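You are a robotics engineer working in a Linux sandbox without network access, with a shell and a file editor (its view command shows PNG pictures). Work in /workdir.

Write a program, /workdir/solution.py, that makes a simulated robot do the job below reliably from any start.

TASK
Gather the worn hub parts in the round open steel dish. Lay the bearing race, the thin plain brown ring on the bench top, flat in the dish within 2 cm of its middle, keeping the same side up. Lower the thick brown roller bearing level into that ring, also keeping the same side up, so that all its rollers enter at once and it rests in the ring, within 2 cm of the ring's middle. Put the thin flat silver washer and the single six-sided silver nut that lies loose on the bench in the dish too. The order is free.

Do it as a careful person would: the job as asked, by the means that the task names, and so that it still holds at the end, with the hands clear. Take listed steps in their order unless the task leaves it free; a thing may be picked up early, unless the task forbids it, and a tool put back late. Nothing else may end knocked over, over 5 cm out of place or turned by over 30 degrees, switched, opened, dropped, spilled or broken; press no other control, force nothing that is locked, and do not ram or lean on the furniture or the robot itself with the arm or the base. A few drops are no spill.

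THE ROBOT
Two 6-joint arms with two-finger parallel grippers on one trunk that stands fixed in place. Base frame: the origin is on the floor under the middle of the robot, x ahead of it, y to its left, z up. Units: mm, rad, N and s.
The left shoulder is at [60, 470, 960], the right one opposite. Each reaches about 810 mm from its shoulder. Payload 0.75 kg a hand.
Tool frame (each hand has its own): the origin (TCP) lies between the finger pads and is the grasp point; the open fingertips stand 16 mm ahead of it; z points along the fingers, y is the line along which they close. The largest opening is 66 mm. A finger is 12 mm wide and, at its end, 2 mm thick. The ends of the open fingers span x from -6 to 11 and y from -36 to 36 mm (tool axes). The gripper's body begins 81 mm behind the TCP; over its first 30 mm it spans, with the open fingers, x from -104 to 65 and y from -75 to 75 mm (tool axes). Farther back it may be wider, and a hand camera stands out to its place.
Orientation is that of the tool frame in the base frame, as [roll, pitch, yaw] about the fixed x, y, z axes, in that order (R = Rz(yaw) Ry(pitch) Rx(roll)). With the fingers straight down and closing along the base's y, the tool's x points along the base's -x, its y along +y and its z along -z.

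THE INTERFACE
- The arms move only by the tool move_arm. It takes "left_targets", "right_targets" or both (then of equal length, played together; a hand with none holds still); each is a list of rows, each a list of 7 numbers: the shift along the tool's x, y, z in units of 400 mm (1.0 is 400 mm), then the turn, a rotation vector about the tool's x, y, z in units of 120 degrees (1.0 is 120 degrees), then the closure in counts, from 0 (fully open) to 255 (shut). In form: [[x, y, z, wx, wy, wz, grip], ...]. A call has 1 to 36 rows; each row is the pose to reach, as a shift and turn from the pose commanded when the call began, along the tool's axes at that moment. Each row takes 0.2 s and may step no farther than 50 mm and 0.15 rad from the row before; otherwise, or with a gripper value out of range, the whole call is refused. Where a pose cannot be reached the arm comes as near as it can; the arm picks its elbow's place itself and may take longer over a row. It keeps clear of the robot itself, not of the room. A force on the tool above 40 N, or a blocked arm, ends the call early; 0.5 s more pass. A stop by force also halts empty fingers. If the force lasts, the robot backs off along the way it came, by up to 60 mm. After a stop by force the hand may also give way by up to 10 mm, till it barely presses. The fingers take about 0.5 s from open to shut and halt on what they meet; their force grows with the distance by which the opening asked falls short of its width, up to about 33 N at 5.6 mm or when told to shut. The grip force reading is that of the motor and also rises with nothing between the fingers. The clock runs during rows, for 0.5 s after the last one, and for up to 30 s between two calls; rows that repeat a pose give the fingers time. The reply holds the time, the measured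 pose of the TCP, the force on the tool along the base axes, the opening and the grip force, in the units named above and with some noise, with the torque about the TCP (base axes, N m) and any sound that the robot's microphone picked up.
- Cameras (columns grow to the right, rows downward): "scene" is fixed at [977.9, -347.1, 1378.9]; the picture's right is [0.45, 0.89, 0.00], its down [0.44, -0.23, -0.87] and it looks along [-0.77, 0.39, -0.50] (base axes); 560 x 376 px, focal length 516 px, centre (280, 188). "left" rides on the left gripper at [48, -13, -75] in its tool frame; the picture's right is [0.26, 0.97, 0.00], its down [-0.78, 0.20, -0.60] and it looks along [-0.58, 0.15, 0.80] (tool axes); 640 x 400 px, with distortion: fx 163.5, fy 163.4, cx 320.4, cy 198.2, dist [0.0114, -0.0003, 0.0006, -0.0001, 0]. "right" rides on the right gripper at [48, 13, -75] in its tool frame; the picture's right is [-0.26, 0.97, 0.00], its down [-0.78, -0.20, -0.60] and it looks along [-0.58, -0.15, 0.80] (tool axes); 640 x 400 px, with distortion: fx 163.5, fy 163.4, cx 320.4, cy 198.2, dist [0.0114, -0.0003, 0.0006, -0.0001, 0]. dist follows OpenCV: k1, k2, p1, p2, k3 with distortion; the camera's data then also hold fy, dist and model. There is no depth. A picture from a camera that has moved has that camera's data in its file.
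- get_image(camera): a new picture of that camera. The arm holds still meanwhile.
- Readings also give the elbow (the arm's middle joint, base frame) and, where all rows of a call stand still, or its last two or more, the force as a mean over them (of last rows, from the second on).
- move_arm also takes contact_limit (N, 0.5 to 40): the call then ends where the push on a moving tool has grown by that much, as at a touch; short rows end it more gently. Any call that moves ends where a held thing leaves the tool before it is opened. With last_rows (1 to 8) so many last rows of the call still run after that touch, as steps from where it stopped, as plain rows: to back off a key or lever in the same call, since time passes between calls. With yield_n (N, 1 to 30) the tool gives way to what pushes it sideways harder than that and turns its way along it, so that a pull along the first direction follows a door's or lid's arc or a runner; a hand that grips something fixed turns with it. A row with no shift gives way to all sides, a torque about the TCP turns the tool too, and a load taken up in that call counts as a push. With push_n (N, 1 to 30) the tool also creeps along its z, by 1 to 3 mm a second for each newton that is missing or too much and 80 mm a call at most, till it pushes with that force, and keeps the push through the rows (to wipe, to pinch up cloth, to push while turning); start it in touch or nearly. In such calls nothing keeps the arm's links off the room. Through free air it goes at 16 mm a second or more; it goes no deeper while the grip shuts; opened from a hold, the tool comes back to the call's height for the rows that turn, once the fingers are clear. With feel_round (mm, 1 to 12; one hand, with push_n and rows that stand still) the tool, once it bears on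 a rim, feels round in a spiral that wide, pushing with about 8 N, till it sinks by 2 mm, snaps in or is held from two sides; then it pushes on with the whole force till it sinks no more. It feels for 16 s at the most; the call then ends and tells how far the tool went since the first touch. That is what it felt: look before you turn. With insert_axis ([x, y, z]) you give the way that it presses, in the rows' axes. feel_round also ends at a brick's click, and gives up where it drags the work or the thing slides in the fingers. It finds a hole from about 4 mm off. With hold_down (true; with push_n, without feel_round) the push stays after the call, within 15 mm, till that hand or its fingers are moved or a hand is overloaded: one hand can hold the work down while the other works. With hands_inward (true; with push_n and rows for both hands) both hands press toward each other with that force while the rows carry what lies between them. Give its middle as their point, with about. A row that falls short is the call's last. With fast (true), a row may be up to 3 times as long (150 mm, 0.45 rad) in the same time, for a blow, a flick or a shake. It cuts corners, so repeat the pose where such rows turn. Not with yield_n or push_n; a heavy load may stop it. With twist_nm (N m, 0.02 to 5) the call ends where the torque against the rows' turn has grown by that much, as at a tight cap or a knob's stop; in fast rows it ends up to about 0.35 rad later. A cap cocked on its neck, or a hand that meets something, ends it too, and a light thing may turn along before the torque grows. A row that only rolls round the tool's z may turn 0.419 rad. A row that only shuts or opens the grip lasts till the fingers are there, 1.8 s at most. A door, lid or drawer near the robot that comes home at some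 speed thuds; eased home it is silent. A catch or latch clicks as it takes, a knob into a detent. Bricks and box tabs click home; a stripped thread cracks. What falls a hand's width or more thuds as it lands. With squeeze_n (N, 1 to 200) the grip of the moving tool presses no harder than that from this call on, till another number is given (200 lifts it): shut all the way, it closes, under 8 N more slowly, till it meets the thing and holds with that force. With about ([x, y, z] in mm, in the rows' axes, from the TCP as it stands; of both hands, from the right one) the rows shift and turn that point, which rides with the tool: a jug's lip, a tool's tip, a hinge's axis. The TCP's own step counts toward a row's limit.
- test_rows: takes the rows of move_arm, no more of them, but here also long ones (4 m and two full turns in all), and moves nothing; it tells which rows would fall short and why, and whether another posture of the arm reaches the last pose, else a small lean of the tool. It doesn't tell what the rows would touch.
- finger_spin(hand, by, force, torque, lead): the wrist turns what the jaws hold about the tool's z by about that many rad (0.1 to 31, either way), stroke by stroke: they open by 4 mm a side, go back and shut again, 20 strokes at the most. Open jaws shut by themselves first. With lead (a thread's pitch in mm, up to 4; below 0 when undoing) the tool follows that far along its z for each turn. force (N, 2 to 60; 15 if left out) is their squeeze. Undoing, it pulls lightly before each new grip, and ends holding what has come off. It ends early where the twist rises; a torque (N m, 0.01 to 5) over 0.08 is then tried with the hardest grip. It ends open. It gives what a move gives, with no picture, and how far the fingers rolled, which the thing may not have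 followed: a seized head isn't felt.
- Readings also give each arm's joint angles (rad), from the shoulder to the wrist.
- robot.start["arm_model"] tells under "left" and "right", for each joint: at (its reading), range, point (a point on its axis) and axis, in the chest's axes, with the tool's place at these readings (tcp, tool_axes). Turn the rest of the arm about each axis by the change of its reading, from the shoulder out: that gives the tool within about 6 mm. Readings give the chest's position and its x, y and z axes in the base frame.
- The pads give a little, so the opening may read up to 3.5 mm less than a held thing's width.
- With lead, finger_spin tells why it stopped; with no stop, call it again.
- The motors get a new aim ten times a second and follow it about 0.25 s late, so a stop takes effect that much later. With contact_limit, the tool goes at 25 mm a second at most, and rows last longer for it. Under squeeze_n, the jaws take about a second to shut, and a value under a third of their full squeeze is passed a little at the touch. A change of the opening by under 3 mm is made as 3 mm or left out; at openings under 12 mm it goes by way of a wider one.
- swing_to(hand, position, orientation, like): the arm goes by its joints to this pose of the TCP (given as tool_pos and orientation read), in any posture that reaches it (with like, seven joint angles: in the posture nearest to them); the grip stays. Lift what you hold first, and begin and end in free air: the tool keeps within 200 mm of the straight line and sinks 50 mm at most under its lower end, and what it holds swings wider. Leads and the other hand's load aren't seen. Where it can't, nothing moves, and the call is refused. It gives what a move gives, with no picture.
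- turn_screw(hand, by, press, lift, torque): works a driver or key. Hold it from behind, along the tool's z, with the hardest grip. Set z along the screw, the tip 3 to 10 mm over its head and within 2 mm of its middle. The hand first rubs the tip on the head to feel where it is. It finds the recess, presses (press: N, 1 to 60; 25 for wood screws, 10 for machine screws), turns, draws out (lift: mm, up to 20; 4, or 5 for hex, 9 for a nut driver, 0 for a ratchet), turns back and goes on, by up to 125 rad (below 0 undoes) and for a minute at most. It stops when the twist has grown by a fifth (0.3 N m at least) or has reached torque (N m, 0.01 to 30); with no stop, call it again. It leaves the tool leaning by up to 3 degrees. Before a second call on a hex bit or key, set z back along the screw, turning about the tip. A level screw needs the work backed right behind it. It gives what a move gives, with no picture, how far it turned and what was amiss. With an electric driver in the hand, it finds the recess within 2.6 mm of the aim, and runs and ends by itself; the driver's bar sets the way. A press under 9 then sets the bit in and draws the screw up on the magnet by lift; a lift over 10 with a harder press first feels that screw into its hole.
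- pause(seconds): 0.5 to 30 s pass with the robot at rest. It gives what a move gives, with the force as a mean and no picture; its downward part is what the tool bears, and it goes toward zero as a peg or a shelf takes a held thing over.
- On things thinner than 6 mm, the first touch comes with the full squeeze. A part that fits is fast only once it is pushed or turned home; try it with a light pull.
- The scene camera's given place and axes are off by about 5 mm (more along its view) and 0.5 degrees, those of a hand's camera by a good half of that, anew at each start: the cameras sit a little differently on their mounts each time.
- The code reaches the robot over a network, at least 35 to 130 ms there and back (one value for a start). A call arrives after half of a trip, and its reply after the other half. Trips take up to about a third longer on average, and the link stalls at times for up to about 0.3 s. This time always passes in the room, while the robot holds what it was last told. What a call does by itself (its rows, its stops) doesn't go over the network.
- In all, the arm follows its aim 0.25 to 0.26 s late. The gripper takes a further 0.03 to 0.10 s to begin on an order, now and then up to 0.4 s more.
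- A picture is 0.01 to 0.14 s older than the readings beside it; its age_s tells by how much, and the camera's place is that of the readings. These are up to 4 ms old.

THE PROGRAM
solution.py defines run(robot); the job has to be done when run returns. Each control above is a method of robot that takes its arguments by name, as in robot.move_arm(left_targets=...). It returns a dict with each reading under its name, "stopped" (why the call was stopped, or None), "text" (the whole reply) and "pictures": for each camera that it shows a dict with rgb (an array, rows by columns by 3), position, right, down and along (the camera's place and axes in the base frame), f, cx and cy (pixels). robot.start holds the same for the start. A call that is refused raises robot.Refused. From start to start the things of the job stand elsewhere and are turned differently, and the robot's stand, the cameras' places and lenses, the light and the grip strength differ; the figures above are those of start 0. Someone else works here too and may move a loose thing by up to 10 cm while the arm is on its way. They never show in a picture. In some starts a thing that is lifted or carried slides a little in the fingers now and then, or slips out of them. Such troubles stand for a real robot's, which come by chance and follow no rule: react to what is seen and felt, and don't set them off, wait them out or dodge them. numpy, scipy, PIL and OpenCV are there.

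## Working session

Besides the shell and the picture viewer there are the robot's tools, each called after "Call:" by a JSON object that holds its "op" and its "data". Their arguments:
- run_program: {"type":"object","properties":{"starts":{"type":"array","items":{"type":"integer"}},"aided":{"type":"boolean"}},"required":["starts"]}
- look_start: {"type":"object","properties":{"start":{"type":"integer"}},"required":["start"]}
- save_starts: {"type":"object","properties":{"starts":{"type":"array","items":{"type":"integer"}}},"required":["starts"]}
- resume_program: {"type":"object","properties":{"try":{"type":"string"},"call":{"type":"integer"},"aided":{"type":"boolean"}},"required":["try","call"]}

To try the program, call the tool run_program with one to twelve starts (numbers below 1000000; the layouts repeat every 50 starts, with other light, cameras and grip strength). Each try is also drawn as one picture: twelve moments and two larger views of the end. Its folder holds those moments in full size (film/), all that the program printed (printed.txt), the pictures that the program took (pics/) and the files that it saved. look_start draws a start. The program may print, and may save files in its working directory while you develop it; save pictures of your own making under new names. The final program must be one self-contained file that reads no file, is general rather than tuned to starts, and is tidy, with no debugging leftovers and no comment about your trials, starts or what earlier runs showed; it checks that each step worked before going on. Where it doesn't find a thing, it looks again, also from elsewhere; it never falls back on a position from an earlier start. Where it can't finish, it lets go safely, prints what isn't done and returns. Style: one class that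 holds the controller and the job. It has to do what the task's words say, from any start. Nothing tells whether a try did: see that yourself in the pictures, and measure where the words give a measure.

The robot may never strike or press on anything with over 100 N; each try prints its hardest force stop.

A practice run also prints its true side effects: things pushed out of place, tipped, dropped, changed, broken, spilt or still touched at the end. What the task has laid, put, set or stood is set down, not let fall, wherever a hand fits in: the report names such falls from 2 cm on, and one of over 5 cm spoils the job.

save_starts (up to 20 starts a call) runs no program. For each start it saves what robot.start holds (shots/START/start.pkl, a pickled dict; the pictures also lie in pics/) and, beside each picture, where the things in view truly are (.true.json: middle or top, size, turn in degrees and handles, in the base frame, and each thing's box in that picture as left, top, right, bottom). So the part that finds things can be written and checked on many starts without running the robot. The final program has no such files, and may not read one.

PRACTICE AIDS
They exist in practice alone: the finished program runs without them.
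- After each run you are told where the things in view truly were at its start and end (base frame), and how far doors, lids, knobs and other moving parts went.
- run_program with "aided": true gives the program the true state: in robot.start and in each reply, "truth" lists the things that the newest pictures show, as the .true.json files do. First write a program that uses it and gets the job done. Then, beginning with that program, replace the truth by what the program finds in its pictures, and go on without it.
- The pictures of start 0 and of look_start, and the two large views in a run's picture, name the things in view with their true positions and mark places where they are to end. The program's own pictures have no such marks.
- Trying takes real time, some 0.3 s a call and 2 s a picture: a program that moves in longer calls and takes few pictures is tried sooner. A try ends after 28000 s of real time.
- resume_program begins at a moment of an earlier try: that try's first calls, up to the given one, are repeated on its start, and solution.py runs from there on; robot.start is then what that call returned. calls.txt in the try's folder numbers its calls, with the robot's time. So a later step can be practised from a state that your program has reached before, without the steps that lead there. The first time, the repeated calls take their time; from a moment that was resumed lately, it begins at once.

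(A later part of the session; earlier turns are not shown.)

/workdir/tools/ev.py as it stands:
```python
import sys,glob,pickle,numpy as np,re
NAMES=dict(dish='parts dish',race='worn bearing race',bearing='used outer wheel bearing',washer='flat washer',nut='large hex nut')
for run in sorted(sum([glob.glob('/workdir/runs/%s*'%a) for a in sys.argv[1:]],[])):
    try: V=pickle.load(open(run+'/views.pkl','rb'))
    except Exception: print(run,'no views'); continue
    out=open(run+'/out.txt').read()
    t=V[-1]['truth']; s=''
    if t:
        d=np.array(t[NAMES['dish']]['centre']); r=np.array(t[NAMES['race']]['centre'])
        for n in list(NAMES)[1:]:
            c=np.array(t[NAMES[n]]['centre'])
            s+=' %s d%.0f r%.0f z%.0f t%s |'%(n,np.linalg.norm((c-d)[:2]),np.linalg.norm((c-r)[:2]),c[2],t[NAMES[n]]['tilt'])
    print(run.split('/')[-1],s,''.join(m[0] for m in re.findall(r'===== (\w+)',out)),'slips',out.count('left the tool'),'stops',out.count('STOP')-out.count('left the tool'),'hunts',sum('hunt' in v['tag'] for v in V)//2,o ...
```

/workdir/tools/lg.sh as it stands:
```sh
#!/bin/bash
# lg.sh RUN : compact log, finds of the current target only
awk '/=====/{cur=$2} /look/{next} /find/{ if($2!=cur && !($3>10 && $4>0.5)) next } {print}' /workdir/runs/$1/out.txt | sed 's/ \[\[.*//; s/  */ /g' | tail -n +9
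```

Call:
{"op": "run_program", "data": {"starts": [24,25,26,27,28,29,0,4], "aided": true}}

```text
start 24: the program ran to its end; ended at 210 s after 124 calls; force stops 0; side effects: none; picture: runs/016_start24/film.png
truly, at the start (base frame, mm): worn bearing race middle [336.0, 118.0, 907.0], turned -88.0 degrees; dish top [489.0, 64.0, 914.0], turned -91.0 degrees; used outer wheel bearing middle [473.0, -174.0, 908.0], turned 58.0 degrees; flat washer middle [355.0, 188.0, 901.0], turned 30.0 degrees; parts dish middle [489.0, 64.0, 921.0], turned -91.0 degrees; large hex nut middle [370.0, 0.0, 905.0], turned -90.0 degrees; hand ratchet middle [550.0, 418.0, 910.0], turned -90.0 degrees; battery pack middle [680.0, 299.0, 921.0], turned 97.0 degrees
truly, at the end (base frame, mm): worn bearing race middle [500.0, 62.0, 921.0], turned -83.0 degrees; dish top [489.0, 64.0, 914.0], turned -91.0 degrees; used outer wheel bearing middle [500.0, 62.0, 926.0], turned 111.0 degrees; flat washer middle [458.0, 97.0, 915.0], turned 31.0 degrees; parts dish middle [489.0, 64.0, 921.0], turned -91.0 degrees; large hex nut middle [445.0, 65.0, 919.0], turned -68.0 degrees; hand ratchet middle [550.0, 418.0, 910.0], turned -90.0 degrees; short socket middle [593.0, -456.0, 917.0], turned -111.0 degrees; short socket middle [599.0, -436.0, 917.0], turned -131.0 degrees; short socket middle [604.0, -416.0, 917.0], turned -107.0 degrees; short socket middle [610.0, -395.0, 917.0], turned -139.0 degrees; short socket middle [618.0, -374.0, 918.0], turned -35.0 degrees; short socket middle [625.0, -350.0, 918.0], turned -109.0 degrees; short socket middle [633.0, -324.0, 918.0], turned -105.0 degrees; short socket middle [641.0, -296.0, 918.0], turned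 -103.0 degrees; deep socket middle [669.0, -342.0, 935.0], turned -85.0 degrees
truly, parts that move: hand ratchet reverse lever turns from -30 (shut) to 30 (open) degrees: -30 at the start, -30 to -30 on the way, -30 at the end; cordless ratchet trigger slides from 0 (shut) to 4 (open) mm: -0 at the start, -0 to -0 on the way, -0 at the end; hand ratchet drive square turns from 0 (shut) to 360 (open) degrees: -0 at the start, -0 to -0 on the way, -0 at the end; universal joint head turns from -28 (shut) to 28 (open) degrees: 13 at the start, 13 to 13 on the way, 13 at the end
All parts are in the dish.

start 25: the program ran to its end; ended at 260 s after 155 calls; force stops 0; side effects: none; picture: runs/016_start25/film.png
truly, at the start (base frame, mm): worn bearing race middle [473.0, 149.0, 907.0], turned 102.0 degrees; dish top [560.0, 20.0, 914.0], turned -90.0 degrees; used outer wheel bearing middle [517.0, -272.0, 908.0], turned -85.0 degrees; flat washer middle [379.0, 146.0, 901.0], turned 171.0 degrees; parts dish middle [560.0, 20.0, 921.0], turned -90.0 degrees; large hex nut middle [420.0, -50.0, 905.0], turned -90.0 degrees
truly, at the end (base frame, mm): worn bearing race middle [553.0, 19.0, 921.0], turned 140.0 degrees; dish top [560.0, 20.0, 914.0], turned -90.0 degrees; used outer wheel bearing middle [553.0, 19.0, 926.0], turned -24.0 degrees; flat washer middle [599.0, -4.0, 915.0], turned -175.0 degrees; parts dish middle [560.0, 20.0, 921.0], turned -90.0 degrees; large hex nut middle [598.0, 39.0, 919.0], turned -19.0 degrees; grease brush middle [448.0, 513.0, 904.0], turned -89.0 degrees; hand ratchet drive square middle [600.0, 460.0, 921.0], turned to -0.0 degrees (shut 0.0, open 360.0); hand ratchet middle [600.0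, 368.0, 910.0], turned -90.0 degrees; red shop rag middle [480.0, 679.0, 903.0], its own corners [[361.0, 794.0, 901.0], [366.0, 567.0, 901.0], [599.0, 568.0, 901.0], [600.0, 794.0, 901.0]], 97% lying open; short socket middle [654.0, -466.0, 917.0], turned -107.0 degrees; short socket middle [649.0, -486.0, 917.0], turned -131.0 degrees; short socket middle [643.0, -506.0, 917.0], turned -111.0 degrees; short socket middle [660.0, -445.0, 917.0], turned -139.0 degrees; short socket middle [668.0, -424.0, 918.0], turned -35.0 degrees; short socket middle [675.0, -400.0, 918.0], turned -109.0 degrees
truly, parts that move: universal joint head turns from -28 (shut) to 28 (open) degrees: 13 at the start, 13 to 13 on the way, 13 at the end; hand ratchet reverse lever turns from -30 (shut) to 30 (open) degrees: -30 at the start, -30 to -30 on the way, -30 at the end; hand ratchet drive square turns from 0 (shut) to 360 (open) degrees: -0 at the start, -0 to -0 on the way, -0 at the end; cordless ratchet trigger slides from 0 (shut) to 4 (open) mm: -0 at the start, -0 to -0 on the way, -0 at the end
All parts are in the dish.

start 26: the program ran to its end; ended at 213 s after 127 calls; force stops 0; side effects: none; picture: runs/016_start26/film.png
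truly, at the start (base frame, mm): worn bearing race middle [385.0, 7.0, 907.0], turned -117.0 degrees; dish top [444.0, -131.0, 914.0], turned -4.0 degrees; used outer wheel bearing middle [426.0, -260.0, 908.0], turned -18.0 degrees; flat washer middle [308.0, -90.0, 901.0], turned 72.0 degrees; parts dish middle [444.0, -131.0, 921.0], turned -4.0 degrees; large hex nut middle [320.0, -200.0, 905.0], turned -90.0 degrees; red shop rag middle [380.0, 529.0, 903.0], its own corners [[261.0, 644.0, 901.0], [266.0, 417.0, 901.0], [499.0, 418.0, 901.0], [500.0, 644.0, 901.0]], 97% lying open; grease brush middle [348.0, 363.0, 904.0], turned -89.0 degrees; hub dust cap middle [560.0, 530.0, 920.0], turned -90.0 degrees; hand ratchet drive square middle [500.0, 310.0, 921.0], turned to -0.0 degrees (shut 0.0, open 360.0); hand ratchet reverse lever middle [496.0, 281.0, 919.0], turned to -30.0 degrees (shut -30.0, open 30.0); hub dust cap middle [580.0, 620.0, 920.0], turned -90.0 degrees; cordless ratchet drive square middle [630.0, 350.0, 931.0], turned to 0.0 degrees (shut 0.0, open 360.0); hand ratchet middle [500.0, 218.0, 910.0], turned -90.0 degrees; cordless ratchet middle [630.0, 239.0, 921.0], turned 100.0 degrees; cordless ratchet trigger middle [630.0, 190.0, 946.0], slid to -0.0 (shut 0.0, open 4.0)
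truly, at the end (base frame, mm): worn bearing race middle [447.0, -118.0, 921.0], turned -131.0 degrees; dish top [444.0, -131.0, 914.0], turned -4.0 degrees; used outer wheel bearing middle [447.0, -118.0, 926.0], turned -2.0 degrees; parts dish middle [444.0, -131.0, 921.0], turned -4.0 degrees; large hex nut middle [492.0, -130.0, 919.0], turned -124.0 degrees; grease brush middle [348.0, 363.0, 904.0], turned -89.0 degrees; red shop rag middle [380.0, 529.0, 903.0], its own corners [[261.0, 644.0, 901.0], [266.0, 417.0, 901.0], [499.0, 418.0, 901.0], [500.0, 644.0, 901.0]], 97% lying open; hand ratchet drive square middle [500.0, 310.0, 921.0], turned to -0.0 degrees (shut 0.0, open 360.0); hand ratchet reverse lever middle [496.0, 281.0, 919.0], turned to -30.0 degrees (shut -30.0, open 30.0); hand ratchet middle [500.0, 218.0, 910.0], turned -90.0 degrees; hub dust cap middle [560.0, 530.0, 920.0], turned -90.0 degrees; short socket middle [591.0, -496.0, 918.0], turned -103.0 degrees; short socket middle [583.0, -524.0, 918.0], turned -105.0 degrees; cordless ratchet drive square middle [630.0, 350.0, 931.0], turned to 0.0 degrees (shut 0.0, open 360.0); cordless ratchet reverse lever middle [626.0, 319.0, 929.0], turned to -30.0 degrees (shut -30.0, open 30.0); socket tray middle [604.0, -518.0, 919.0], turned -105.0 degrees
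truly, parts that move: hand ratchet drive square turns from 0 (shut) to 360 (open) degrees: -0 at the start, -0 to -0 on the way, -0 at the end; hand ratchet reverse lever turns from -30 (shut) to 30 (open) degrees: -30 at the start, -30 to -30 on the way, -30 at the end; cordless ratchet drive square turns from 0 (shut) to 360 (open) degrees: 0 at the start, 0 to 0 on the way, 0 at the end; cordless ratchet trigger slides from 0 (shut) to 4 (open) mm: -0 at the start, -0 to -0 on the way, -0 at the end; cordless ratchet reverse lever turns from -30 (shut) to 30 (open) degrees: -30 at the start, -30 to -30 on the way, -30 at the end
All parts are in the dish.

start 27: the program ran to its end; ended at 156 s after 93 calls; force stops 0; side effects: none; picture: runs/016_start27/film.png
truly, at the start (base frame, mm): worn bearing race middle [355.0, 104.0, 907.0], turned -7.0 degrees; dish top [436.0, -40.0, 914.0], turned -161.0 degrees; used outer wheel bearing middle [285.0, -244.0, 908.0], turned 87.0 degrees; flat washer middle [281.0, -39.0, 901.0], turned 84.0 degrees; parts dish middle [436.0, -40.0, 921.0], turned -161.0 degrees; large hex nut middle [320.0, -100.0, 905.0], turned -90.0 degrees; hand ratchet middle [500.0, 318.0, 910.0], turned -90.0 degrees; short socket middle [591.0, -396.0, 918.0], turned -103.0 degrees; battery pack middle [630.0, 199.0, 921.0], turned 97.0 degrees; short socket middle [583.0, -424.0, 918.0], turned -105.0 degrees; deep socket middle [658.0, -321.0, 935.0], turned 95.0 degrees; deep socket middle [664.0, -300.0, 935.0], turned 15.0 degrees; deep socket middle [669.0, -280.0, 935.0], turned 45.0 degrees; deep socket middle [652.0, -342.0, 935.0], turned 25.0 degrees; deep socket middle [644.0, -364.0, 935.0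], turned 65.0 degrees; short socket middle [575.0, -450.0, 918.0], turned -109.0 degrees
truly, at the end (base frame, mm): worn bearing race middle [442.0, -33.0, 921.0], turned -22.0 degrees; dish top [436.0, -40.0, 914.0], turned -160.0 degrees; used outer wheel bearing middle [442.0, -33.0, 926.0], turned 89.0 degrees; flat washer middle [397.0, -63.0, 915.0], turned 47.0 degrees; parts dish middle [436.0, -40.0, 921.0], turned -160.0 degrees; large hex nut middle [449.0, -87.0, 919.0], turned -136.0 degrees; grease brush middle [348.0, 463.0, 904.0], turned -89.0 degrees; hand ratchet drive square middle [500.0, 410.0, 921.0], turned to -0.0 degrees (shut 0.0, open 360.0); hand ratchet middle [500.0, 318.0, 910.0], turned -90.0 degrees; short socket middle [568.0, -474.0, 918.0], turned -35.0 degrees; short socket middle [560.0, -495.0, 917.0], turned -139.0 degrees; short socket middle [575.0, -450.0, 918.0], turned -109.0 degrees; red shop rag middle [380.0, 629.0, 903.0], its own corners [[261.0, 744.0, 901.0], [266.0, 517.0, 901.0], [499.0, 518.0, 901.0], [500.0, 744.0, 901.0]], 97% lying open; short socket middle [554.0, -516.0, 917.0], turned -107.0 degrees; short socket middle [583.0, -424.0, 918.0], turned -105.0 degrees; short socket middle [591.0, -396.0, 918.0], turned -103.0 degrees
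truly, parts that move: universal joint head turns from -28 (shut) to 28 (open) degrees: 13 at the start, 13 to 13 on the way, 13 at the end; hand ratchet drive square turns from 0 (shut) to 360 (open) degrees: -0 at the start, -0 to -0 on the way, -0 at the end; cordless ratchet trigger slides from 0 (shut) to 4 (open) mm: -0 at the start, -0 to -0 on the way, -0 at the end; hand ratchet reverse lever turns from -30 (shut) to 30 (open) degrees: -30 at the start, -30 to -30 on the way, -30 at the end; cordless ratchet reverse lever turns from -30 (shut) to 30 (open) degrees: -30 at the start, -30 to -30 on the way, -30 at the end; cordless ratchet drive square turns from 0 (shut) to 360 (open) degrees: 0 at the start, 0 to 0 on the way, 0 at the end
All parts are in the dish.

start 28: the program ran to its end; ended at 170 s after 98 calls; force stops 0; side effects: none; picture: runs/016_start28/film.png
truly, at the start (base frame, mm): worn bearing race middle [456.0, 185.0, 907.0], turned -109.0 degrees; dish top [469.0, 28.0, 914.0], turned 2.0 degrees; used outer wheel bearing middle [395.0, -154.0, 908.0], turned -3.0 degrees; flat washer middle [260.0, 246.0, 901.0], turned -22.0 degrees; parts dish middle [469.0, 28.0, 921.0], turned 2.0 degrees; large hex nut middle [320.0, 50.0, 905.0], turned -90.0 degrees; hand ratchet middle [500.0, 468.0, 910.0], turned -90.0 degrees; battery pack middle [630.0, 349.0, 921.0], turned 97.0 degrees; short socket middle [591.0, -246.0, 918.0], turned -103.0 degrees; short socket middle [583.0, -274.0, 918.0], turned -105.0 degrees; short socket middle [574.0, -300.0, 918.0], turned -109.0 degrees; short socket middle [568.0, -324.0, 918.0], turned -35.0 degrees; deep socket middle [658.0, -171.0, 935.0], turned 95.0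 degrees; deep socket middle [652.0, -192.0, 935.0], turned 25.0 degrees; deep socket middle [644.0, -214.0, 935.0], turned 65.0 degrees; deep socket middle [664.0, -150.0, 935.0], turned 15.0 degrees
truly, at the end (base frame, mm): worn bearing race middle [479.0, 24.0, 921.0], turned -125.0 degrees; dish top [469.0, 28.0, 914.0], turned 2.0 degrees; used outer wheel bearing middle [479.0, 24.0, 927.0], turned -16.0 degrees; flat washer middle [430.0, 51.0, 915.0], turned 1.0 degrees; parts dish middle [469.0, 28.0, 921.0], turned 2.0 degrees; large hex nut middle [482.0, 76.0, 919.0], turned -47.0 degrees; hand ratchet middle [500.0, 468.0, 910.0], turned -90.0 degrees; short socket middle [543.0, -406.0, 917.0], turned -111.0 degrees; short socket middle [549.0, -386.0, 917.0], turned -131.0 degrees; short socket middle [554.0, -366.0, 917.0], turned -107.0 degrees; grease brush middle [349.0, 613.0, 904.0], turned -89.0 degrees; short socket middle [560.0, -345.0, 917.0], turned -139.0 degrees; short socket middle [568.0, -324.0, 918.0], turned -35.0 degrees; short socket middle [574.0, -300.0, 918.0], turned -109.0 degrees; short socket middle [583.0, -274.0, 918.0], turned -105.0 degrees; deep socket middle [619.0, -292.0, 935.0], turned -85.0 degrees
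truly, parts that move: cordless ratchet trigger slides from 0 (shut) to 4 (open) mm: -0 at the start, -0 to -0 on the way, -0 at the end; hand ratchet drive square turns from 0 (shut) to 360 (open) degrees: -0 at the start, -0 to -0 on the way, -0 at the end; universal joint head turns from -28 (shut) to 28 (open) degrees: 13 at the start, 13 to 13 on the way, 13 at the end
All parts are in the dish.

start 29: the program ran to its end; ended at 145 s after 87 calls; force stops 0; side effects: none; picture: runs/016_start29/film.png
truly, at the start (base frame, mm): worn bearing race middle [445.0, 9.0, 907.0], turned -158.0 degrees; dish top [445.0, -143.0, 914.0], turned -79.0 degrees; used outer wheel bearing middle [379.0, -291.0, 908.0], turned -10.0 degrees; flat washer middle [309.0, -41.0, 901.0], turned 61.0 degrees; parts dish middle [445.0, -143.0, 921.0], turned -79.0 degrees; large hex nut middle [320.0, -200.0, 905.0], turned -90.0 degrees; red shop rag middle [380.0, 529.0, 903.0], its own corners [[261.0, 644.0, 901.0], [266.0, 417.0, 901.0], [499.0, 418.0, 901.0], [500.0, 644.0, 901.0]], 97% lying open; grease brush middle [348.0, 363.0, 904.0], turned -89.0 degrees; hub dust cap middle [560.0, 530.0, 920.0], turned -90.0 degrees; hand ratchet drive square middle [500.0, 310.0, 921.0], turned to -0.0 degrees (shut 0.0, open 360.0); hand ratchet reverse lever middle [496.0, 281.0, 919.0], turned to -30.0 degrees (shut -30.0, open 30.0); hub dust cap middle [580.0, 620.0, 920.0], turned -90.0 degrees; cordless ratchet drive square middle [630.0, 350.0, 931.0], turned to 0.0 degrees (shut 0.0, open 360.0); hand ratchet middle [500.0, 218.0, 910.0], turned -90.0 degrees; cordless ratchet middle [630.0, 239.0, 921.0], turned 100.0 degrees; cordless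 ratchet trigger middle [630.0, 190.0, 946.0], slid to -0.0 (shut 0.0, open 4.0)
truly, at the end (base frame, mm): worn bearing race middle [446.0, -132.0, 921.0], turned -173.0 degrees; dish top [445.0, -143.0, 914.0], turned -79.0 degrees; used outer wheel bearing middle [446.0, -132.0, 926.0], turned 2.0 degrees; parts dish middle [445.0, -143.0, 921.0], turned -79.0 degrees; grease brush middle [348.0, 363.0, 904.0], turned -89.0 degrees; red shop rag middle [380.0, 529.0, 903.0], its own corners [[261.0, 644.0, 901.0], [266.0, 417.0, 901.0], [499.0, 418.0, 901.0], [500.0, 644.0, 901.0]], 97% lying open; hand ratchet drive square middle [500.0, 310.0, 921.0], turned to -0.0 degrees (shut 0.0, open 360.0); hand ratchet reverse lever middle [496.0, 281.0, 919.0], turned to -30.0 degrees (shut -30.0, open 30.0); hand ratchet middle [500.0, 218.0, 910.0], turned -90.0 degrees; hub dust cap middle [560.0, 530.0, 920.0], turned -90.0 degrees; short socket middle [591.0, -496.0, 918.0], turned -103.0 degrees; short socket middle [583.0, -524.0, 918.0], turned -105.0 degrees; short socket middle [575.0, -550.0, 918.0], turned -109.0 degrees; short socket middle [568.0, -574.0, 918.0], turned -35.0 degrees; cordless ratchet drive square middle [630.0, 350.0, 931.0], turned to 0.0 degrees (shut 0.0, open 360.0); cordless ratchet reverse lever middle [626.0, 319.0, 929.0], turned to -30.0 degrees (shut -30.0, open 30.0)
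truly, parts that move: hand ratchet drive square turns from 0 (shut) to 360 (open) degrees: -0 at the start, -0 to -0 on the way, -0 at the end; hand ratchet reverse lever turns from -30 (shut) to 30 (open) degrees: -30 at the start, -30 to -30 on the way, -30 at the end; cordless ratchet drive square turns from 0 (shut) to 360 (open) degrees: 0 at the start, 0 to 0 on the way, 0 at the end; cordless ratchet trigger slides from 0 (shut) to 4 (open) mm: -0 at the start, -0 to -0 on the way, -0 at the end; cordless ratchet reverse lever turns from -30 (shut) to 30 (open) degrees: -30 at the start, -30 to -30 on the way, -30 at the end
All parts are in the dish.

start 0: the program ran to its end; ended at 548 s after 305 calls; force stops 0; side effects: none; picture: runs/016_start0/film.png
truly, at the start (base frame, mm): worn bearing race middle [333.0, 105.0, 907.0], turned -114.0 degrees; dish top [530.0, -3.0, 914.0], turned 25.0 degrees; used outer wheel bearing middle [338.0, -158.0, 908.0], turned -13.0 degrees; flat washer middle [385.0, 13.0, 901.0], turned 57.0 degrees; parts dish middle [530.0, -3.0, 921.0], turned 25.0 degrees; large hex nut middle [370.0, -100.0, 905.0], turned -90.0 degrees; hand ratchet middle [550.0, 318.0, 910.0], turned -90.0 degrees; hand ratchet reverse lever middle [546.0, 381.0, 919.0], turned to -30.0 degrees (shut -30.0, open 30.0); grease brush middle [398.0, 463.0, 904.0], turned -89.0 degrees
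truly, at the end (base frame, mm): worn bearing race middle [524.0, -2.0, 921.0], turned -148.0 degrees; dish top [530.0, -3.0, 914.0], turned 25.0 degrees; used outer wheel bearing middle [524.0, -2.0, 926.0], turned 8.0 degrees; flat washer middle [572.0, 21.0, 915.0], turned 151.0 degrees; parts dish middle [530.0, -3.0, 921.0], turned 25.0 degrees; large hex nut middle [568.0, -35.0, 919.0], turned -104.0 degrees; grease brush middle [398.0, 463.0, 904.0], turned -89.0 degrees; hand ratchet reverse lever middle [546.0, 381.0, 919.0], turned to -30.0 degrees (shut -30.0, open 30.0); hand ratchet middle [550.0, 318.0, 910.0], turned -90.0 degrees; red shop rag middle [430.0, 629.0, 903.0], its own corners [[311.0, 744.0, 901.0], [316.0, 517.0, 901.0], [549.0, 518.0, 901.0], [550.0, 744.0, 901.0]], 97% lying open; short socket middle [610.0, -495.0, 917.0], turned -139.0 degrees; short socket middle [618.0, -474.0, 918.0], turned -35.0 degrees; short socket middle [604.0, -516.0, 917.0], turned -107.0 degrees; short socket middle [625.0, -450.0, 918.0], turned -109.0 degrees; short socket middle [599.0, -536.0, 917.0], turned -131.0 degrees; short socket middle [633.0, -424.0, 918.0], turned -105.0 degrees
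truly, parts that move: hand ratchet reverse lever turns from -30 (shut) to 30 (open) degrees: -30 at the start, -30 to -30 on the way, -30 at the end; universal joint head turns from -28 (shut) to 28 (open) degrees: 13 at the start, 13 to 13 on the way, 13 at the end; hand ratchet drive square turns from 0 (shut) to 360 (open) degrees: -0 at the start, -0 to -0 on the way, -0 at the end; cordless ratchet trigger slides from 0 (shut) to 4 (open) mm: -0 at the start, -0 to -0 on the way, -0 at the end; cordless ratchet reverse lever turns from -30 (shut) to 30 (open) degrees: -30 at the start, -30 to -30 on the way, -30 at the end; cordless ratchet drive square turns from 0 (shut) to 360 (open) degrees: 0 at the start, 0 to 0 on the way, 0 at the end
All parts are in the dish.

start 4: the program ran to its end; ended at 338 s after 220 calls; force stops 1, the hardest at 40 N; side effects: none; picture: runs/016_start4/film.png
truly, at the start (base frame, mm): worn bearing race middle [500.0, 160.0, 907.0], turned -90.0 degrees; dish top [583.0, 12.0, 914.0], turned 116.0 degrees; used outer wheel bearing middle [532.0, -249.0, 908.0], turned -83.0 degrees; flat washer middle [386.0, 111.0, 901.0], turned -29.0 degrees; parts dish middle [583.0, 12.0, 921.0], turned 116.0 degrees; large hex nut middle [420.0, -50.0, 905.0], turned -90.0 degrees
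truly, at the end (base frame, mm): worn bearing race middle [572.0, 6.0, 921.0], turned -29.0 degrees; dish top [583.0, 12.0, 914.0], turned 116.0 degrees; used outer wheel bearing middle [572.0, 6.0, 926.0], turned -110.0 degrees; flat washer middle [552.0, 46.0, 915.0], turned -24.0 degrees; parts dish middle [583.0, 12.0, 921.0], turned 116.0 degrees; large hex nut middle [618.0, 35.0, 919.0], turned -16.0 degrees; short socket middle [649.0, -486.0, 917.0], turned -131.0 degrees; short socket middle [654.0, -466.0, 917.0], turned -107.0 degrees; short socket middle [643.0, -506.0, 917.0], turned -111.0 degrees; short socket middle [660.0, -445.0, 917.0], turned -139.0 degrees; short socket middle [668.0, -424.0, 918.0], turned -35.0 degrees; short socket middle [674.0, -400.0, 918.0], turned -109.0 degrees; short socket middle [683.0, -374.0, 918.0], turned -105.0 degrees; short socket middle [691.0, -346.0, 918.0], turned -103.0 degrees; deep socket middle [719.0, -392.0, 935.0], turned -85.0 degrees; socket tray middle [704.0, -368.0, 919.0], turned -105.0 degrees
truly, parts that move: hand ratchet reverse lever turns from -30 (shut) to 30 (open) degrees: -30 at the start, -30 to -30 on the way, -30 at the end; hand ratchet drive square turns from 0 (shut) to 360 (open) degrees: -0 at the start, -0 to -0 on the way, -0 at the end; cordless ratchet trigger slides from 0 (shut) to 4 (open) mm: -0 at the start, -0 to -0 on the way, -0 at the end; universal joint head turns from -28 (shut) to 28 (open) degrees: 13 at the start, 13 to 13 on the way, 13 at the end
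All parts are in the dish.
```

```bash
cd /workdir && python3 tools/ev.py 016
```

```text
016_start0  race d6 r0 z921 t0 | bearing d6 r0 z926 t0 | washer d48 r53 z915 t0 | nut d50 r55 z919 t0 | wwwwwwwnrb slips 4 stops 0 hunts 26 All parts are in the dish.
016_start24  race d11 r0 z921 t0 | bearing d11 r0 z926 t0 | washer d45 r55 z915 t0 | nut d44 r55 z919 t0 | wnrrbb slips 1 stops 0 hunts 1 All parts are in the dish.
016_start25  race d7 r0 z921 t0 | bearing d7 r0 z926 t1 | washer d46 r51 z915 t0 | nut d42 r49 z919 t0 | wnrbb slips 0 stops 0 hunts 8 All parts are in the dish.
016_start26  race d13 r0 z921 t0 | bearing d13 r0 z926 t2 | washer d42 r55 z915 t0 | nut d48 r47 z919 t0 | wnrbbb slips 1 stops 0 hunts 1 All parts are in the dish.
016_start27  race d9 r0 z921 t0 | bearing d9 r0 z926 t1 | washer d45 r54 z915 t0 | nut d49 r54 z919 t0 | wnrb slips 0 stops 0 hunts 0 All parts are in the dish.
016_start28  race d11 r0 z921 t0 | bearing d11 r0 z927 t3 | washer d45 r56 z915 t0 | nut d50 r52 z919 t0 | wwnrb slips 0 stops 0 hunts 0 All parts are in the dish.
016_start29  race d11 r0 z921 t0 | bearing d11 r0 z926 t0 | washer d45 r55 z915 t0 | nut d50 r50 z919 t0 | wnrb slips 0 stops 0 hunts 0 All parts are in the dish.
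016_start4  race d13 r0 z921 t0 | bearing d13 r0 z926 t1 | washer d46 r45 z915 t0 | nut d42 r54 z919 t0 | wnrbbbbbbb slips 0 stops 1 hunts 1 All parts are in the dish.
```

```bash
cd /workdir && bash tools/lg.sh 016_start4 | awk '/===== bearing/{p=1} p' | cut -c1-130 | head -120
```

```text
 ===== bearing 1 False
 plan bearing 7.69 ('right', array([45., 45.]), '2.4 5.3')
 71 t115 l to [ 330. 400. 1100.] err [-1.3 0.5 5.3] [-0.3 -0.6 0. ] el 1.78 F [11 -3 5] w 65.8 0.1
 72 t118 r to [ 491.8 -237.1 998.5] err [-1.4 -1.5 -3.3] [0.1 0.4 0.2] el 1.77 F [-11 -10 -1] w 66.1 0.1
 find bearing 6 0.81 [ 536.5 -248.9 900. ] 0.00
 74 t121 r to [ 532.7 -247.9 954.1] err [ 0.1 -2.1 -1.6] [ 0.2 -0.2 -0.2] el 1.71 F [-13 -8 1] w 66.1 0.0
 find bearing 6 0.76 [ 536.5 -248.9 900. ] 0.00
 77 t124 r to [ 532.7 -247.9 926.1] err [-2.9 -0.4 -3.1] [-0.4 0.3 0.1] el 1.75 F [2 1 6] w 66.1 0.2
 78 t126 r nu [ 532.7 -247.9 926.1] err [-0. -0.9 -1.1] [-0.2 0.1 -0. ] el 1.74 F [-13 -8 0] w 66.1 0.0
 closed 55.70 20.80 [ 0.4 -0.6 -0.9]
 80 t132 r to [580.8 1.3 982.1] err [-1.3 0.7 -6.4] [-0.4 0.6 -0.1] el 0.78 F [-24 -22 -6] w 55.7 21.2
 grip bearing 0.61 [-2.8 -0. 2.7] [-0.2 0. -0. ]
 find washer 125 0.53 [567.3 59. 914. ] 0.00
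 82 t134 r nu [582.9 3.1 979.4] err [ 1.1 -0.5 1.4] [ 0.1 -0.5 0.2] el 0.76 F [1 2 3] w 55.7 20.9
 83 t135 r to [582.9 3.1 955.9] err [1.1 0.3 3.2] [ 0.6 -0.1 -0.1] el 0.82 F [ 7 5 10] w 55.7 20.5
 grip bearing 0.57 [ 0. 0.1 -0.2] [ 0.3 2.4 -0. ]
 find washer 125 0.59 [566.3 62.9 914. ] 0.00
 86 t138 r to [582.8 2. 979.5] err [ 0.6 -1.8 -5.6] [-0.4 0.1 0.2] el 0.76 F [-28 -19 -7] w 55.7 21.4
 grip bearing 0.63 [0.5 0. 0. ] [ 0.1 -1.8 -0. ]
 89 t141 r to [582.3 2.6 979.6] err [ -0.9 -0. -11.8] [-0.8 0.9 0.2] el 0.79 F [-18 -18 -7] w 55.7 21.0
 grip bearing 0.60 [-0.5 -0.1 0.1] [-0.2 0.4 -0. ]
 91 t143 r to [582.6 2.8 979.5] err [ -0.9 -0.2 -13.6] [-0.7 1. -0.1] el 0.80 F [27 26 2] w 55.7 20.9
 92 t144 r to [582.6 2.8 979.5] err [ 0. -0.2 0.1] [ 0.1 0.2 -0.1] el 0.79 F [ -1 -1 -10] w 55.7 20.8
 93 t145 r to [582.6 2.8 956. ] err [ 1.1 -0.7 2. ] [ 0.1 -0.3 0.1] el 0.86 F [-7 -4 4] w 55.7 20.8
 grip bearing 0.54 [-0.5 0.1 -0. ] [0.4 2.4 0. ]
 96 t148 r to [582.2 2.5 938.5] err [ 1.9 -0.4 14. ] [ 0.8 -0.6 -0.1] el 0.96 F [21 19 4] w 55.7 20.9
 down [ 1.9 -0.4 11.5]
 97 t150 r to [582.8 2.1 979.5] err [ 1.1 -0.5 -0.6] [-0.1 -0.1 0. ] el 0.77 F [-10 -7 -1] w 55.7 21.3
 grip bearing 0.30 [ 6.6 -1.8 -10.5] [-0.2 -0.7 -0. ]
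 100 t155 r to [420.2 -49.4 979.5] err [-0.6 1. -2. ] [0.1 0.6 0.1] el 1.55 F [11 16 -3] w 55.7 21.1
 grip bearing 0.33 [ 3.3 2.1 -8.7] [ 1.2 -0.7 0. ]
 103 t157 r nu [420.2 -49.4 979.5] err [ 0.6 -1.6 0.4] [-0.4 0.1 0.1] el 1.55 F [ 0 0 -9] w 55.7 20.9
 104 t158 r to [420.2 -49.4 938.5] err [ 0.2 -1.1 2.4] [ 0.2 0.1 -0.1] el 1.61 F [2 3 5] w 55.7 21.3
 grip bearing 0.33 [ 2.4 1.3 -8.3] [ 1.2 -0.6 0. ]
 107 t161 r to [420.2 -49.4 921. ] err [0.7 1. 3.7] [ 0.5 -0.2 0.1] el 1.63 F [1 2 7] w 55.7 20.8
 down [0.7 1. 1.2]
 109 t165 r to [ 376.1 -55.9 1011.3] err [-1.4 0.7 0. ] [ 0.9 0.4 -0. ] el 1.62 F [ 8 16 -2] w 65.8 0.0
 find bearing 6 0.75 [425. -47.4 900. ] 0.00
 ===== bearing 2 False
 plan bearing 7.33 ('left', array([50., 50.]), '2.5 4.8')
 112 t170 r to [ 330. -400. 1100.] err [-2.1 1.4 0.9] [-0.3 -0.7 -0.1] el 1.78 F [-9 0 -9] w 65.8 0.1
 113 t175 l to [429.1 2.6 994.6] err [ 1.2 -0.1 3.3] [-0.3 -0.3 0.4] el 1.26 F [-16 14 -3] w 65.8 0.0
 find bearing 6 0.80 [425. -47.5 900. ] 0.00
 115 t178 l to [425.3 -43.4 953.6] err [-0.1 -1.2 1.5] [-0. -0.2 -0.2] el 1.16 F [-15 15 0] w 65.8 0.1
 find bearing 6 0.80 [425. -47.4 900. ] 0.00
 118 t181 l to [425.3 -43.3 925.6] err [-0.1 0. -0.8] [-0.3 -0.2 0. ] el 1.22 F [ 2 -3 6] w 65.8 0.0
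 closed 55.70 21.30 [ 0.1 0.1 -1.2]
 120 t186 l to [581.8 7.6 981.6] err [-0.8 0.9 -5. ] [ 0.5 0.4 -0.1] el 0.85 F [-24 18 -4] w 55.7 20.9
 grip bearing 0.49 [-2.8 -0.2 2.3] [-0.3 0.3 -0. ]
 find dish 125 0.54 [586.8 21.5 900. ] 0.00
 122 t189 l to [574.3 13.2 981.6] err [-0.8 -0.6 -6.3] [0.5 0.5 0. ] el 0.86 F [ 25 -18 0] w 55.7 21.4
 grip bearing 0.48 [-1.1 -0.1 2. ] [-0. -0.3 -0. ]
 124 t191 l to [573. 10.9 958.1] err [-0.7 -0.4 -3.5] [0.2 0.2 0. ] el 0.95 F [ 27 -19 -1] w 55.7 21.0
 grip bearing 0.51 [-1.2 -0. 2. ] [ 0.1 -0.3 0. ]
 126 t193 l nu [573. 10.9 954.1] err [-0.7 -0. -0.1] [-0.2 0.2 -0.5] el 0.98 F [ 26 -19 -2] w 55.7 21.6
 127 t194 l to [573. 10.9 940.6] err [ 0. -0.7 5.2] [-0.4 -0.3 0.1] el 1.01 F [1 1 7] w 55.7 21.0
 down [ 0. -0.7 2.7]
 129 t198 l to [ 551. 51.1 1024.4] err [-0.8 -1.2 3.9] [-0.2 -0.3 0.3] el 1.14 F [ 20 -16 2] w 65.8 0.1
 find bearing 6 0.59 [572. 10.5 924.5] 14.65
 find washer 125 0.52 [537.2 34.9 914. ] 0.00
 ===== bearing 3 False
 plan bearing 16.71 ('right', array([45., 45.]), '13.3 3.4')
 132 t204 l to [ 330. 400. 1100.] err [0.1 0.8 6.3] [ 0.3 -1.1 0.3] el 1.77 F [10 -4 3] w 65.8 0.1
 133 t208 r to [ 539.8 -22.1 1024.9] err [ 1.2 -1.6 -1.7] [-0.2 -0.1 -0. ] el 0.98 F [-17 -18 -5] w 65.8 0.1
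 find race 125 0.51 [574.5 5.6 914. ] 0.00
 find bearing 6 0.78 [571.1 8.5 923.6] 17.92
 find washer 125 0.85 [554.8 46.4 914. ] 0.00
 ===== bearing 4 False
 plan bearing 22.96 ('left', array([55., 55.]), '7.9 15.1')
 135 t214 r to [ 330. -400. 1100.] err [-1.4 -1.4 4.5] [-0.4 -0.9 -0. ] el 1.77 F [12 3 6] w 65.8 0.1
 136 t218 l to [ 543. 26.7 1027.4] err [ 0.2 -0.3 0.8] [-0. 0.3 -0.1] el 0.80 F [-17 16 -6] w 65.8 0.1
 find bearing 6 0.66 [571.8 9.8 923.3] 17.41
 138 t221 l to [573.1 6.1 977.8] err [-1.3 2.9 -2. ] [0.2 0.5 0.4] el 0.63 F [-23 21 -4] w 65.8 0.2
 139 t222 l nu [573.1 6.1 977.8] err [ 0.8 -2.9 2.4] [-0.6 -0.9 -0.4] el 0.61 F [-3 3 3] w 65.8 0.1
 140 t223 l nu [573.1 6.1 977.8] err [2.2 0.2 1. ] [-0.7 -0.4 0. ] el 0.62 F [ 6 -6 4] w 65.8 0.1
 find bearing 6 0.74 [571.9 9.8 922.8] 17.97
 143 t227 l to [573.3 5.9 949.3] err [-1.4 0.1 -3.3] [0.2 0.4 0. ] el 0.70 F [ 6 -4 6] w 65.8 0.1
 144 t228 l nu [573.3 5.9 949.3] err [-1. 0.3 -4.2] [0.3 0.3 0. ] el 0.70 F [-14 11 0] w 65.8 0.2
 145 t229 l nu [573.3 5.9 949.3] err [ 1.1 -0.3 2.7] [-0.2 -0. 0. ] el 0.67 F [-26 23 -5] w 65.8 0.1
 146 t230 l nu [573.3 5.9 949.3] err [ 0.9 -0.2 -0.5] [-0.1 0. 0.3] el 0.69 F [-14 15 -1] w 65.5 0.1
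 closed 55.40 20.80 [ 0.7 -1.5 -0.6]
 STOP 148 move_arm stopped in row 6 (left hand): the force on the tool passed its limit at 40 N (the readings are from after the s
 148 t233 l to [574.9 9.6 980.9] err [ -2. -4. -13.5] [16.4 4. 33.8] el 0.67 F [-25 24 -7] w 55.4 21.4
 grip bearing 0.36 [-2. -0.3 -1. ] [-0.8 1. -0.3]
 150 t236 l to [574.5 9. 980.9] err [ 1.3 0.1 -13.5] [1.1 0.4 0.2] el 0.66 F [-31 17 -3] w 55.4 21.0
 151 t237 l to [574.5 9. 980.9] err [ 0.3 0.1 -14.2] [ 0.7 1. -0. ] el 0.66 F [12 -8 -6] w 55.4 20.9
 152 t238 l to [574.5 9. 980.9] err [ 0. 0.5 -5.6] [ 0.2 0.8 -0.2] el 0.65 F [ -3 1 -10] w 55.4 21.2
 153 t240 l to [574.5 9. 957.4] err [-0.4 -0.8 4.6] [ 0.1 -0.5 -0.3] el 0.71 F [ 33 -20 -2] w 55.4 21.2
 154 t241 l nu [574.5 9. 957.4] err [-0.6 -0.3 1.5] [-0.3 -0.1 -0.1] el 0.73 F [ 32 -20 -1] w 55.4 20.9
 grip bearing 0.35 [-0.6 -0.5 -1.3] [-0.8 0.4 0. ]
 157 t242 l nu [574.5 9. 948.3] err [-1. -0.3 -1.6] [ 0.1 0.8 -0.4] el 0.80 F [ 28 -18 -4] w 55.4 21.1
 158 t244 l to [574.5 9. 939.9] err [ 0.2 -0.4 6.8] [-0.4 -0.5 0.3] el 0.83 F [ 30 -17 1] w 55.4 21.1
 down [ 0.2 -0.4 4.3]
 160 t248 l to [ 566.2 56.5 1020. ] err [-1.2 -1. -2.6] [-0.1 0.1 0.1] el 0.95 F [ 27 -14 1] w 66.1 0.0
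 find race 125 0.51 [576.1 4.7 914. ] 0.00
 find bearing 6 0.68 [570. 7.5 923.9] 19.31
 ===== bearing 5 False
 plan bearing 20.90 ('left', array([55., 55.]), '4.9 16.1')
 163 t253 l to [ 552.4 41.4 1025.3] err [ 0.1 -0.2 -4.4] [ 0.5 0.4 -0.3] el 0.92 F [-22 19 -7] w 66.1 0.0
 find bearing 6 0.72 [569.6 6.5 924.1] 18.48
 165 t256 l to [574.7 8.7 976.7] err [-0.8 0.2 -3.5] [ 0.3 0.3 -0.4] el 0.72 F [-26 21 -6] w 66.1 0.1
 find bearing 6 0.75 [569.4 6.3 923.6] 19.46
 168 t259 l to [574.9 8.1 948.2] err [ 0.1 -1.7 4.8] [-0.3 -0.3 -0.3] el 0.75 F [-18 15 3] w 65.8 0.0
 169 t260 l nu [574.9 8.1 948.2] err [ 1.3 -2.7 4.1] [-0.4 -0.9 -0.1] el 0.76 F [ 7 -4 11] w 65.5 0.0
 170 t261 l nu [574.9 8.1 948.2] err [ 1.4 -2.3 4.2] [-0.6 -0.8 -0.4] el 0.76 F [ 9 -9 10] w 65.2 0.0
 171 t262 l nu [574.9 8.1 948.2] err [ 0.3 -0.6 4.3] [-0.4 -0.5 -0.2] el 0.77 F [ 16 -15 14] w 65.0 0.1
 172 t263 l nu [574.9 8.1 948.2] err [ 0.7 -0.5 4.3] [-0.8 -0.7 0.6] el 0.79 F [ 18 -15 18] w 65.0 0.0
 closed 55.40 21.50 [1.8 0.8 3.6]
 174 t268 l to [574.5 9. 980.9] err [ 1.4 1.5 -7. ] [0.9 0.4 0.5] el 0.63 F [-30 17 -4] w 55.4 21.1
 grip bearing 0.51 [-0.6 0.2 -4.6] [0.7 0.2 0. ]
 176 t269 l to [573.3 13.8 980.9] err [-0. -0.5 -3. ] [-0. 0.2 -0.1] el 0.60 F [-20 10 -2] w 55.4 20.9
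 177 t271 l to [573.3 13.8 957.4] err [-0.5 1.1 -2.2] [ 0.4 0.3 -0.3] el 0.67 F [ 27 -17 0] w 55.4 21.1
 grip bearing 0.54 [-0.8 0.3 -4.6] [0.7 0.5 0. ]
 179 t273 l to [573.4 13.3 944.5] err [-0.2 0.4 2.2] [-0.1 0.1 0. ] el 0.72 F [ 25 -15 0] w 55.4 20.9
 down [-0.2 0.4 -0.3]
 181 t277 l to [ 567. 63.4 1020.1] err [ 0.4 0.4 -6.4] [ 0.4 0.6 -0.2] el 0.84 F [ 30 -16 2] w 66.1 0.1
 find bearing 6 0.70 [576. 4.2 917.5] 0.00
 ===== bearing 6 False
 plan bearing 17.57 ('left', array([45., 45.]), '11.4 6.2')
 184 t280 l to [ 554.3 45.2 1016. ] err [-1.8 0.6 -5.1] [0.3 1. 0.4] el 1.01 F [ 17 -10 1] w 66.1 0.0
```

```bash
cd /workdir && bash tools/lg.sh 016_start25 | awk '/===== bearing/{p=1} p' | cut -c1-130 | grep -v " 140 " | head -70; bash tools/lg.sh 016_start0 | grep "=====\|HUNT\|STOP\|closed\|down\|plan" | cut -c1-150 | head -50
```

```text
 ===== bearing 1 False
 plan bearing 4.88 ('right', array([45., 45.]), '2.4 2.5')
 73 t118 l to [ 330. 400. 1100.] err [-1. -2. 6.1] [-0. -1.2 -0.3] el 1.76 F [11 -4 5] w 65.9 0.1
 74 t121 r to [ 471.4 -258.1 998.5] err [-1.9 1.1 -1.7] [0.2 0.2 0.3] el 1.78 F [-11 -12 -4] w 65.9 0.1
 find bearing 6 0.76 [ 515.9 -271.2 900. ] 0.00
 76 t123 r to [ 512.1 -270.1 954.1] err [-0.6 -3.4 -6. ] [-0.4 0.7 -0.4] el 1.80 F [-3 1 6] w 65.9 0.0
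 77 t124 r nu [ 512.1 -270.1 954.1] err [-0.2 0.2 -1.4] [-0.7 0.3 -0.6] el 1.78 F [-11 -11 -1] w 65.9 0.1
 find bearing 6 0.85 [ 515.8 -271.2 900. ] 0.00
 80 t128 r to [ 512. -270. 926.1] err [ 0.6 -2.4 -2.5] [ 0.1 -0. -0.2] el 1.83 F [2 3 6] w 65.9 0.0
 81 t129 r nu [ 512. -270. 926.1] err [-0.6 0.1 -1.1] [-0.2 0.3 -0.2] el 1.82 F [-11 -10 1] w 65.9 0.0
 closed 55.50 33.00 [-0.1 0.8 -0.6]
 83 t136 r to [547.3 15.6 982.1] err [-0.8 -0.4 -7.2] [-0.8 0.5 0. ] el 0.87 F [-12 -14 -1] w 55.5 33.0
 grip bearing 0.64 [-1.9 0.1 0.6] [0.3 0.4 0. ]
 find washer 125 0.63 [566.4 -16.3 914. ] 0.00
 86 t138 r to [548.5 16.8 981.5] err [-0.9 -0.1 -3.6] [-0.4 0.3 0.1] el 0.87 F [22 22 3] w 55.5 33.3
 grip bearing 0.63 [-0.2 0. -0. ] [0.1 0.2 0. ]
 89 t140 r to [548.6 16.9 958. ] err [-0.9 -1.1 -6.8] [-0.3 0.3 0.2] el 0.94 F [-6 -4 0] w 55.5 32.4
 90 t141 r nu [548.6 16.9 958. ] err [-0.3 -2.3 -7.5] [-0.6 0.6 -0.3] el 0.94 F [-19 -20 -5] w 55.5 32.5
 91 t142 r nu [548.6 16.9 958. ] err [0.4 0.5 0.2] [-0.3 0.1 -0. ] el 0.92 F [-20 -21 -6] w 55.5 33.1
 grip bearing 0.65 [ 0. -0. -0.] [-0.1 0.2 0. ]
 94 t144 r to [548.6 16.8 940.5] err [ 0.1 0.9 -1.1] [-0.3 0. 0.3] el 0.96 F [4 4 6] w 55.5 32.7
 down [ 0.1 0.9 -3.6]
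 96 t148 r to [ 518.9 -13.3 1027.8] err [ 1.6 -1.5 -1.5] [-0.2 0.3 -0.5] el 1.09 F [21 18 2] w 65.5 0.1
 find bearing 6 0.27 [544.6 15. 914. ] 0.00
 find bearing 125 0.50 [545.3 4.7 914. ] 0.00
 find bearing 125 0.21 [429.3 109.2 900. ] 0.00
 find washer 125 0.67 [564.5 -24.2 914. ] 0.00
 99 t153 r to [ 501.6 -56.5 1040. ] err [ 1.8 -1. 2.9] [ 0.1 -0.6 0.1] el 0.76 F [-24 -18 -11] w 65.5 0.0
 find bearing 6 0.13 [548.7 11.2 914. ] 0.00
 find bearing 125 0.33 [548.4 -19.1 914. ] 0.00
 find bearing 125 0.21 [629.6 -51.4 900. ] 0.00
 101 t156 r to [ 475.1 -30. 1040. ] err [0.7 1.2 2.2] [0.3 0. 0.5] el 0.76 F [-19 -24 -12] w 65.5 0.0
 find bearing 6 0.20 [554.2 22.9 928.5] 22.15
 find bearing 125 0.43 [585.9 31.4 914. ] 0.00
 find bearing 125 0.16 [434.5 131.8 900. ] 0.00
 find washer 125 0.51 [597. -4.9 914. ] 0.00
 find nut 125 0.52 [586.2 -9.8 914. ] 0.00
 103 t160 r to [ 501.6 -57.4 1040. ] err [1. 0.3 1.1] [ 0.1 -0.1 -0.2] el 0.85 F [-23 -19 -11] w 65.5 0.1
 105 t164 r to [ 475.2 -30.8 1040. ] err [0.5 1.7 0.8] [ 0.2 -0.3 -0.1] el 0.57 F [-20 -27 -12] w 65.5 0.1
 107 t171 r to [ 506.7 -58.5 1040. ] err [ 1. -0.4 -1.3] [-0.2 0.1 0.2] el 0.86 F [-20 -15 -10] w 65.5 0.0
 109 t175 r to [ 480.3 -31.6 1040. ] err [0.2 0.3 0.4] [ 0.3 -0.3 0.2] el 0.60 F [-20 -27 -12] w 65.5 0.1
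 111 t183 r to [ 313.8 -94.4 1040. ] err [1. 0.2 0.3] [-0. 0.4 -0. ] el 1.35 F [12 17 5] w 65.5 0.0
 113 t187 r to [ 304.8 -88.5 1040. ] err [0.4 1.7 2. ] [ 0.4 -0.3 0.1] el 1.22 F [-11 -18 -9] w 65.5 0.1
 115 t190 r to [ 502.6 -113. 1040. ] err [-0.8 -1.6 0.8] [-0.1 -0.1 -0.1] el 1.00 F [-19 -15 -8] w 65.5 0.0
 117 t194 r to [ 481.9 -88.7 1040. ] err [-0.2 0.7 -0.6] [ 0. -0.2 0.4] el 0.76 F [-21 -22 -12] w 65.5 0.1
 find washer 125 0.64 [596.9 -4.8 914. ] 0.00
 119 t202 r to [ 304.8 -336.5 1040. ] err [-2.3 1.8 2.8] [ 0.1 -0.4 -0.1] el 1.97 F [12 7 5] w 65.5 0.0
 121 t205 r to [ 302.7 -332.7 1040. ] err [1.3 0.2 3. ] [ 0.3 -0.5 -0.3] el 1.89 F [-10 -5 -8] w 65.5 0.0
 123 t209 r to [ 503.9 -337.9 1040. ] err [ 0.3 -1.4 2.3] [-0.1 -0.2 -0.2] el 1.33 F [-19 -4 -9] w 65.5 0.1
 125 t212 r to [ 500.1 -325.9 1040. ] err [ 0.9 0.5 -1. ] [-0.5 -0.1 0.1] el 1.19 F [-20 -8 -9] w 65.5 0.0
 127 t216 r to [ 330. -400. 1100.] err [-0.8 0. 1.2] [-0.2 -0.2 -0.1] el 1.78 F [13 5 7] w 65.5 0.2
 128 t218 l to [ 307.9 200.5 1040. ] err [-1.7 -1.8 3.8] [-0.6 -0.2 0. ] el 1.65 F [-8 9 -5] w 65.9 0.0
 130 t222 l to [ 311.1 203.5 1040. ] err [1. 1.3 1.2] [-0.4 -0.1 0.1] el 1.65 F [-10 9 -7] w 65.9 0.0
 132 t226 l to [ 491.4 196.9 1040. ] err [0.3 1.1 0.8] [-0. -0.2 -0.2] el 1.18 F [-17 9 -8] w 65.9 0.0
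 134 t230 l to [ 502.4 215.2 1040. ] err [ 0.5 -0.6 -1.1] [ 0.2 -0.3 -0.1] el 1.14 F [-13 5 -4] w 65.9 0.1
 HUNT bearing [565.8 22.7 928. ] 0 TRUE [566.0, 23.0, 936.0] 0 [928.0, 945.0]
 ===== bearing 2 False
 plan bearing 2.58 ('left', array([39., 39.]), '1.6 1.0')
 136 t234 l to [ 534.9 50. 1031.2] err [ 2. 1.2 -0.8] [0. 0. 0.2] el 1.04 F [-11 11 -1] w 65.9 0.1
 find bearing 6 0.74 [565.5 22.4 928. ] 0.00
 138 t237 l to [562.9 24.7 982.6] err [-0.7 0.1 -2. ] [0.2 0.4 0.1] el 0.87 F [-20 18 -6] w 65.9 0.1
 find bearing 6 0.84 [565.2 22.4 928. ] 0.00
 141 t240 l to [562.6 24.8 954.6] err [-0.9 -0.1 -2.8] [-0. 0.1 0.2] el 0.96 F [ 2 -1 5] w 65.9 0.1
 142 t241 l nu [562.6 24.8 954.6] err [-0.3 1.1 -2.8] [ 0.2 0.3 -0.1] el 0.95 F [-19 15 -3] w 65.9 0.2
 143 t242 l nu [562.6 24.8 954.6] err [0.8 0. 0.6] [-0.1 0.1 -0. ] el 0.94 F [-19 17 -3] w 65.9 0.1
 closed 55.10 32.90 [ 0.8 -0.1 0.6]
 145 t245 l to [547.5 20.8 982.6] err [ 0.6 2.2 -7.6] [0.8 0.7 0.3] el 0.95 F [ 23 -20 1] w 55.1 33.3
 grip bearing 0.84 [-2. 0.2 -0.1] [0.4 0.4 0. ]
 147 t246 l nu [549.1 19.5 982.7] err [-0.8 -0.3 -1. ] [ 0.1 0.2 -0.1] el 0.94 F [ 2 -2 -7] w 55.1 33.0
 148 t248 l to [549.1 19.5 959.2] err [-1.1 -0.4 -2.4] [ 0.2 0.3 -0. ] el 1.00 F [2 0 4] w 55.1 32.8
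 ===== washer 1 False
 plan washer 12.22 ('right', array([13., 45.]), '0.5 9.1')
 closed 24.50 33.10 [-3.4 3.5 0.4]
 STOP 27 move_arm stopped in row 18 (right hand): the held thing left the tool; the commanded pose is now the measured one
 HUNT washer [563.3 11.6 914. ] 0 TRUE [566.0, 12.0, 915.0] 0 [914.0, 916.0]
 ===== washer 2 False
 plan washer 18.47 ('right', array([39., 45.]), '5.2 9.1')
 closed 23.60 33.00 [1. 1.2 0.5]
 STOP 74 move_arm stopped in row 3 (right hand): the held thing left the tool; the commanded pose is now the measured one
 HUNT washer [565.8 -1.9 914. ] 0 TRUE [566.0, -2.0, 915.0] 0 [914.0, 916.0]
 ===== washer 3 False
 plan washer 18.89 ('right', array([39., 45.]), '5.7 9.0')
 closed 24.30 32.60 [1. 1.4 0.8]
 STOP 92 move_arm stopped in row 6 (right hand): the held thing left the tool; the commanded pose is now the measured one
 HUNT washer [557.2 5.8 914. ] 0 TRUE [558.0, 6.0, 915.0] 0 [914.0, 916.0]
 ===== washer 4 False
 plan washer 16.25 ('right', array([39., 45.]), '3.1 9.0')
 closed 24.00 33.50 [1. 0.3 0.8]
 down [ 0.2 -2.1 -7.4]
 ===== washer 5 False
 plan washer 19.39 ('right', array([39., 45.]), '6.0 9.2')
 closed 24.00 33.20 [2. 0. 0.9]
 STOP 162 move_arm stopped in row 6 (right hand): the held thing left the tool; the commanded pose is now the measured one
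 HUNT washer [575.2 6.8 914. ] 0 TRUE [576.0, 7.0, 915.0] 0 [914.0, 916.0]
 ===== washer 6 False
 plan washer 27.20 ('right', array([50., 45.]), '11.7 9.1')
 closed 0.00 26.20 [-0.3 2.1 0.8]
 HUNT washer [492.9 -7.9 914. ] 0 TRUE [494.0, -8.0, 915.0] 0 [914.0, 916.0]
 ===== washer 7 False
 plan washer 33.60 ('right', array([27., 45.]), '21.0 9.6')
 closed 24.00 33.40 [ 0. -1.4 0.9]
 down [ 0.3 -0.5 1. ]
 ===== nut 1 False
 plan nut 8.78 ('left', array([45., 45.]), '2.2 6.6')
 closed 18.00 32.90 [-1.1 -0.4 -0.6]
 down [ 3.2 0.8 -0.1]
 ===== race 1 False
 plan race 3.63 ('right', array([33., 33.]), '0.9 2.8')
 closed 5.80 33.20 [0.5 0.4 1.6]
 down [ 1.2 1.9 -0.4]
 ===== bearing 1 False
 plan bearing 2.57 ('left', array([39., 39.]), '1.5 1.1')
 closed 55.40 33.50 [ 0.8 -0.9 2.6]
 down [ 0.6 -0.6 0.7]
```

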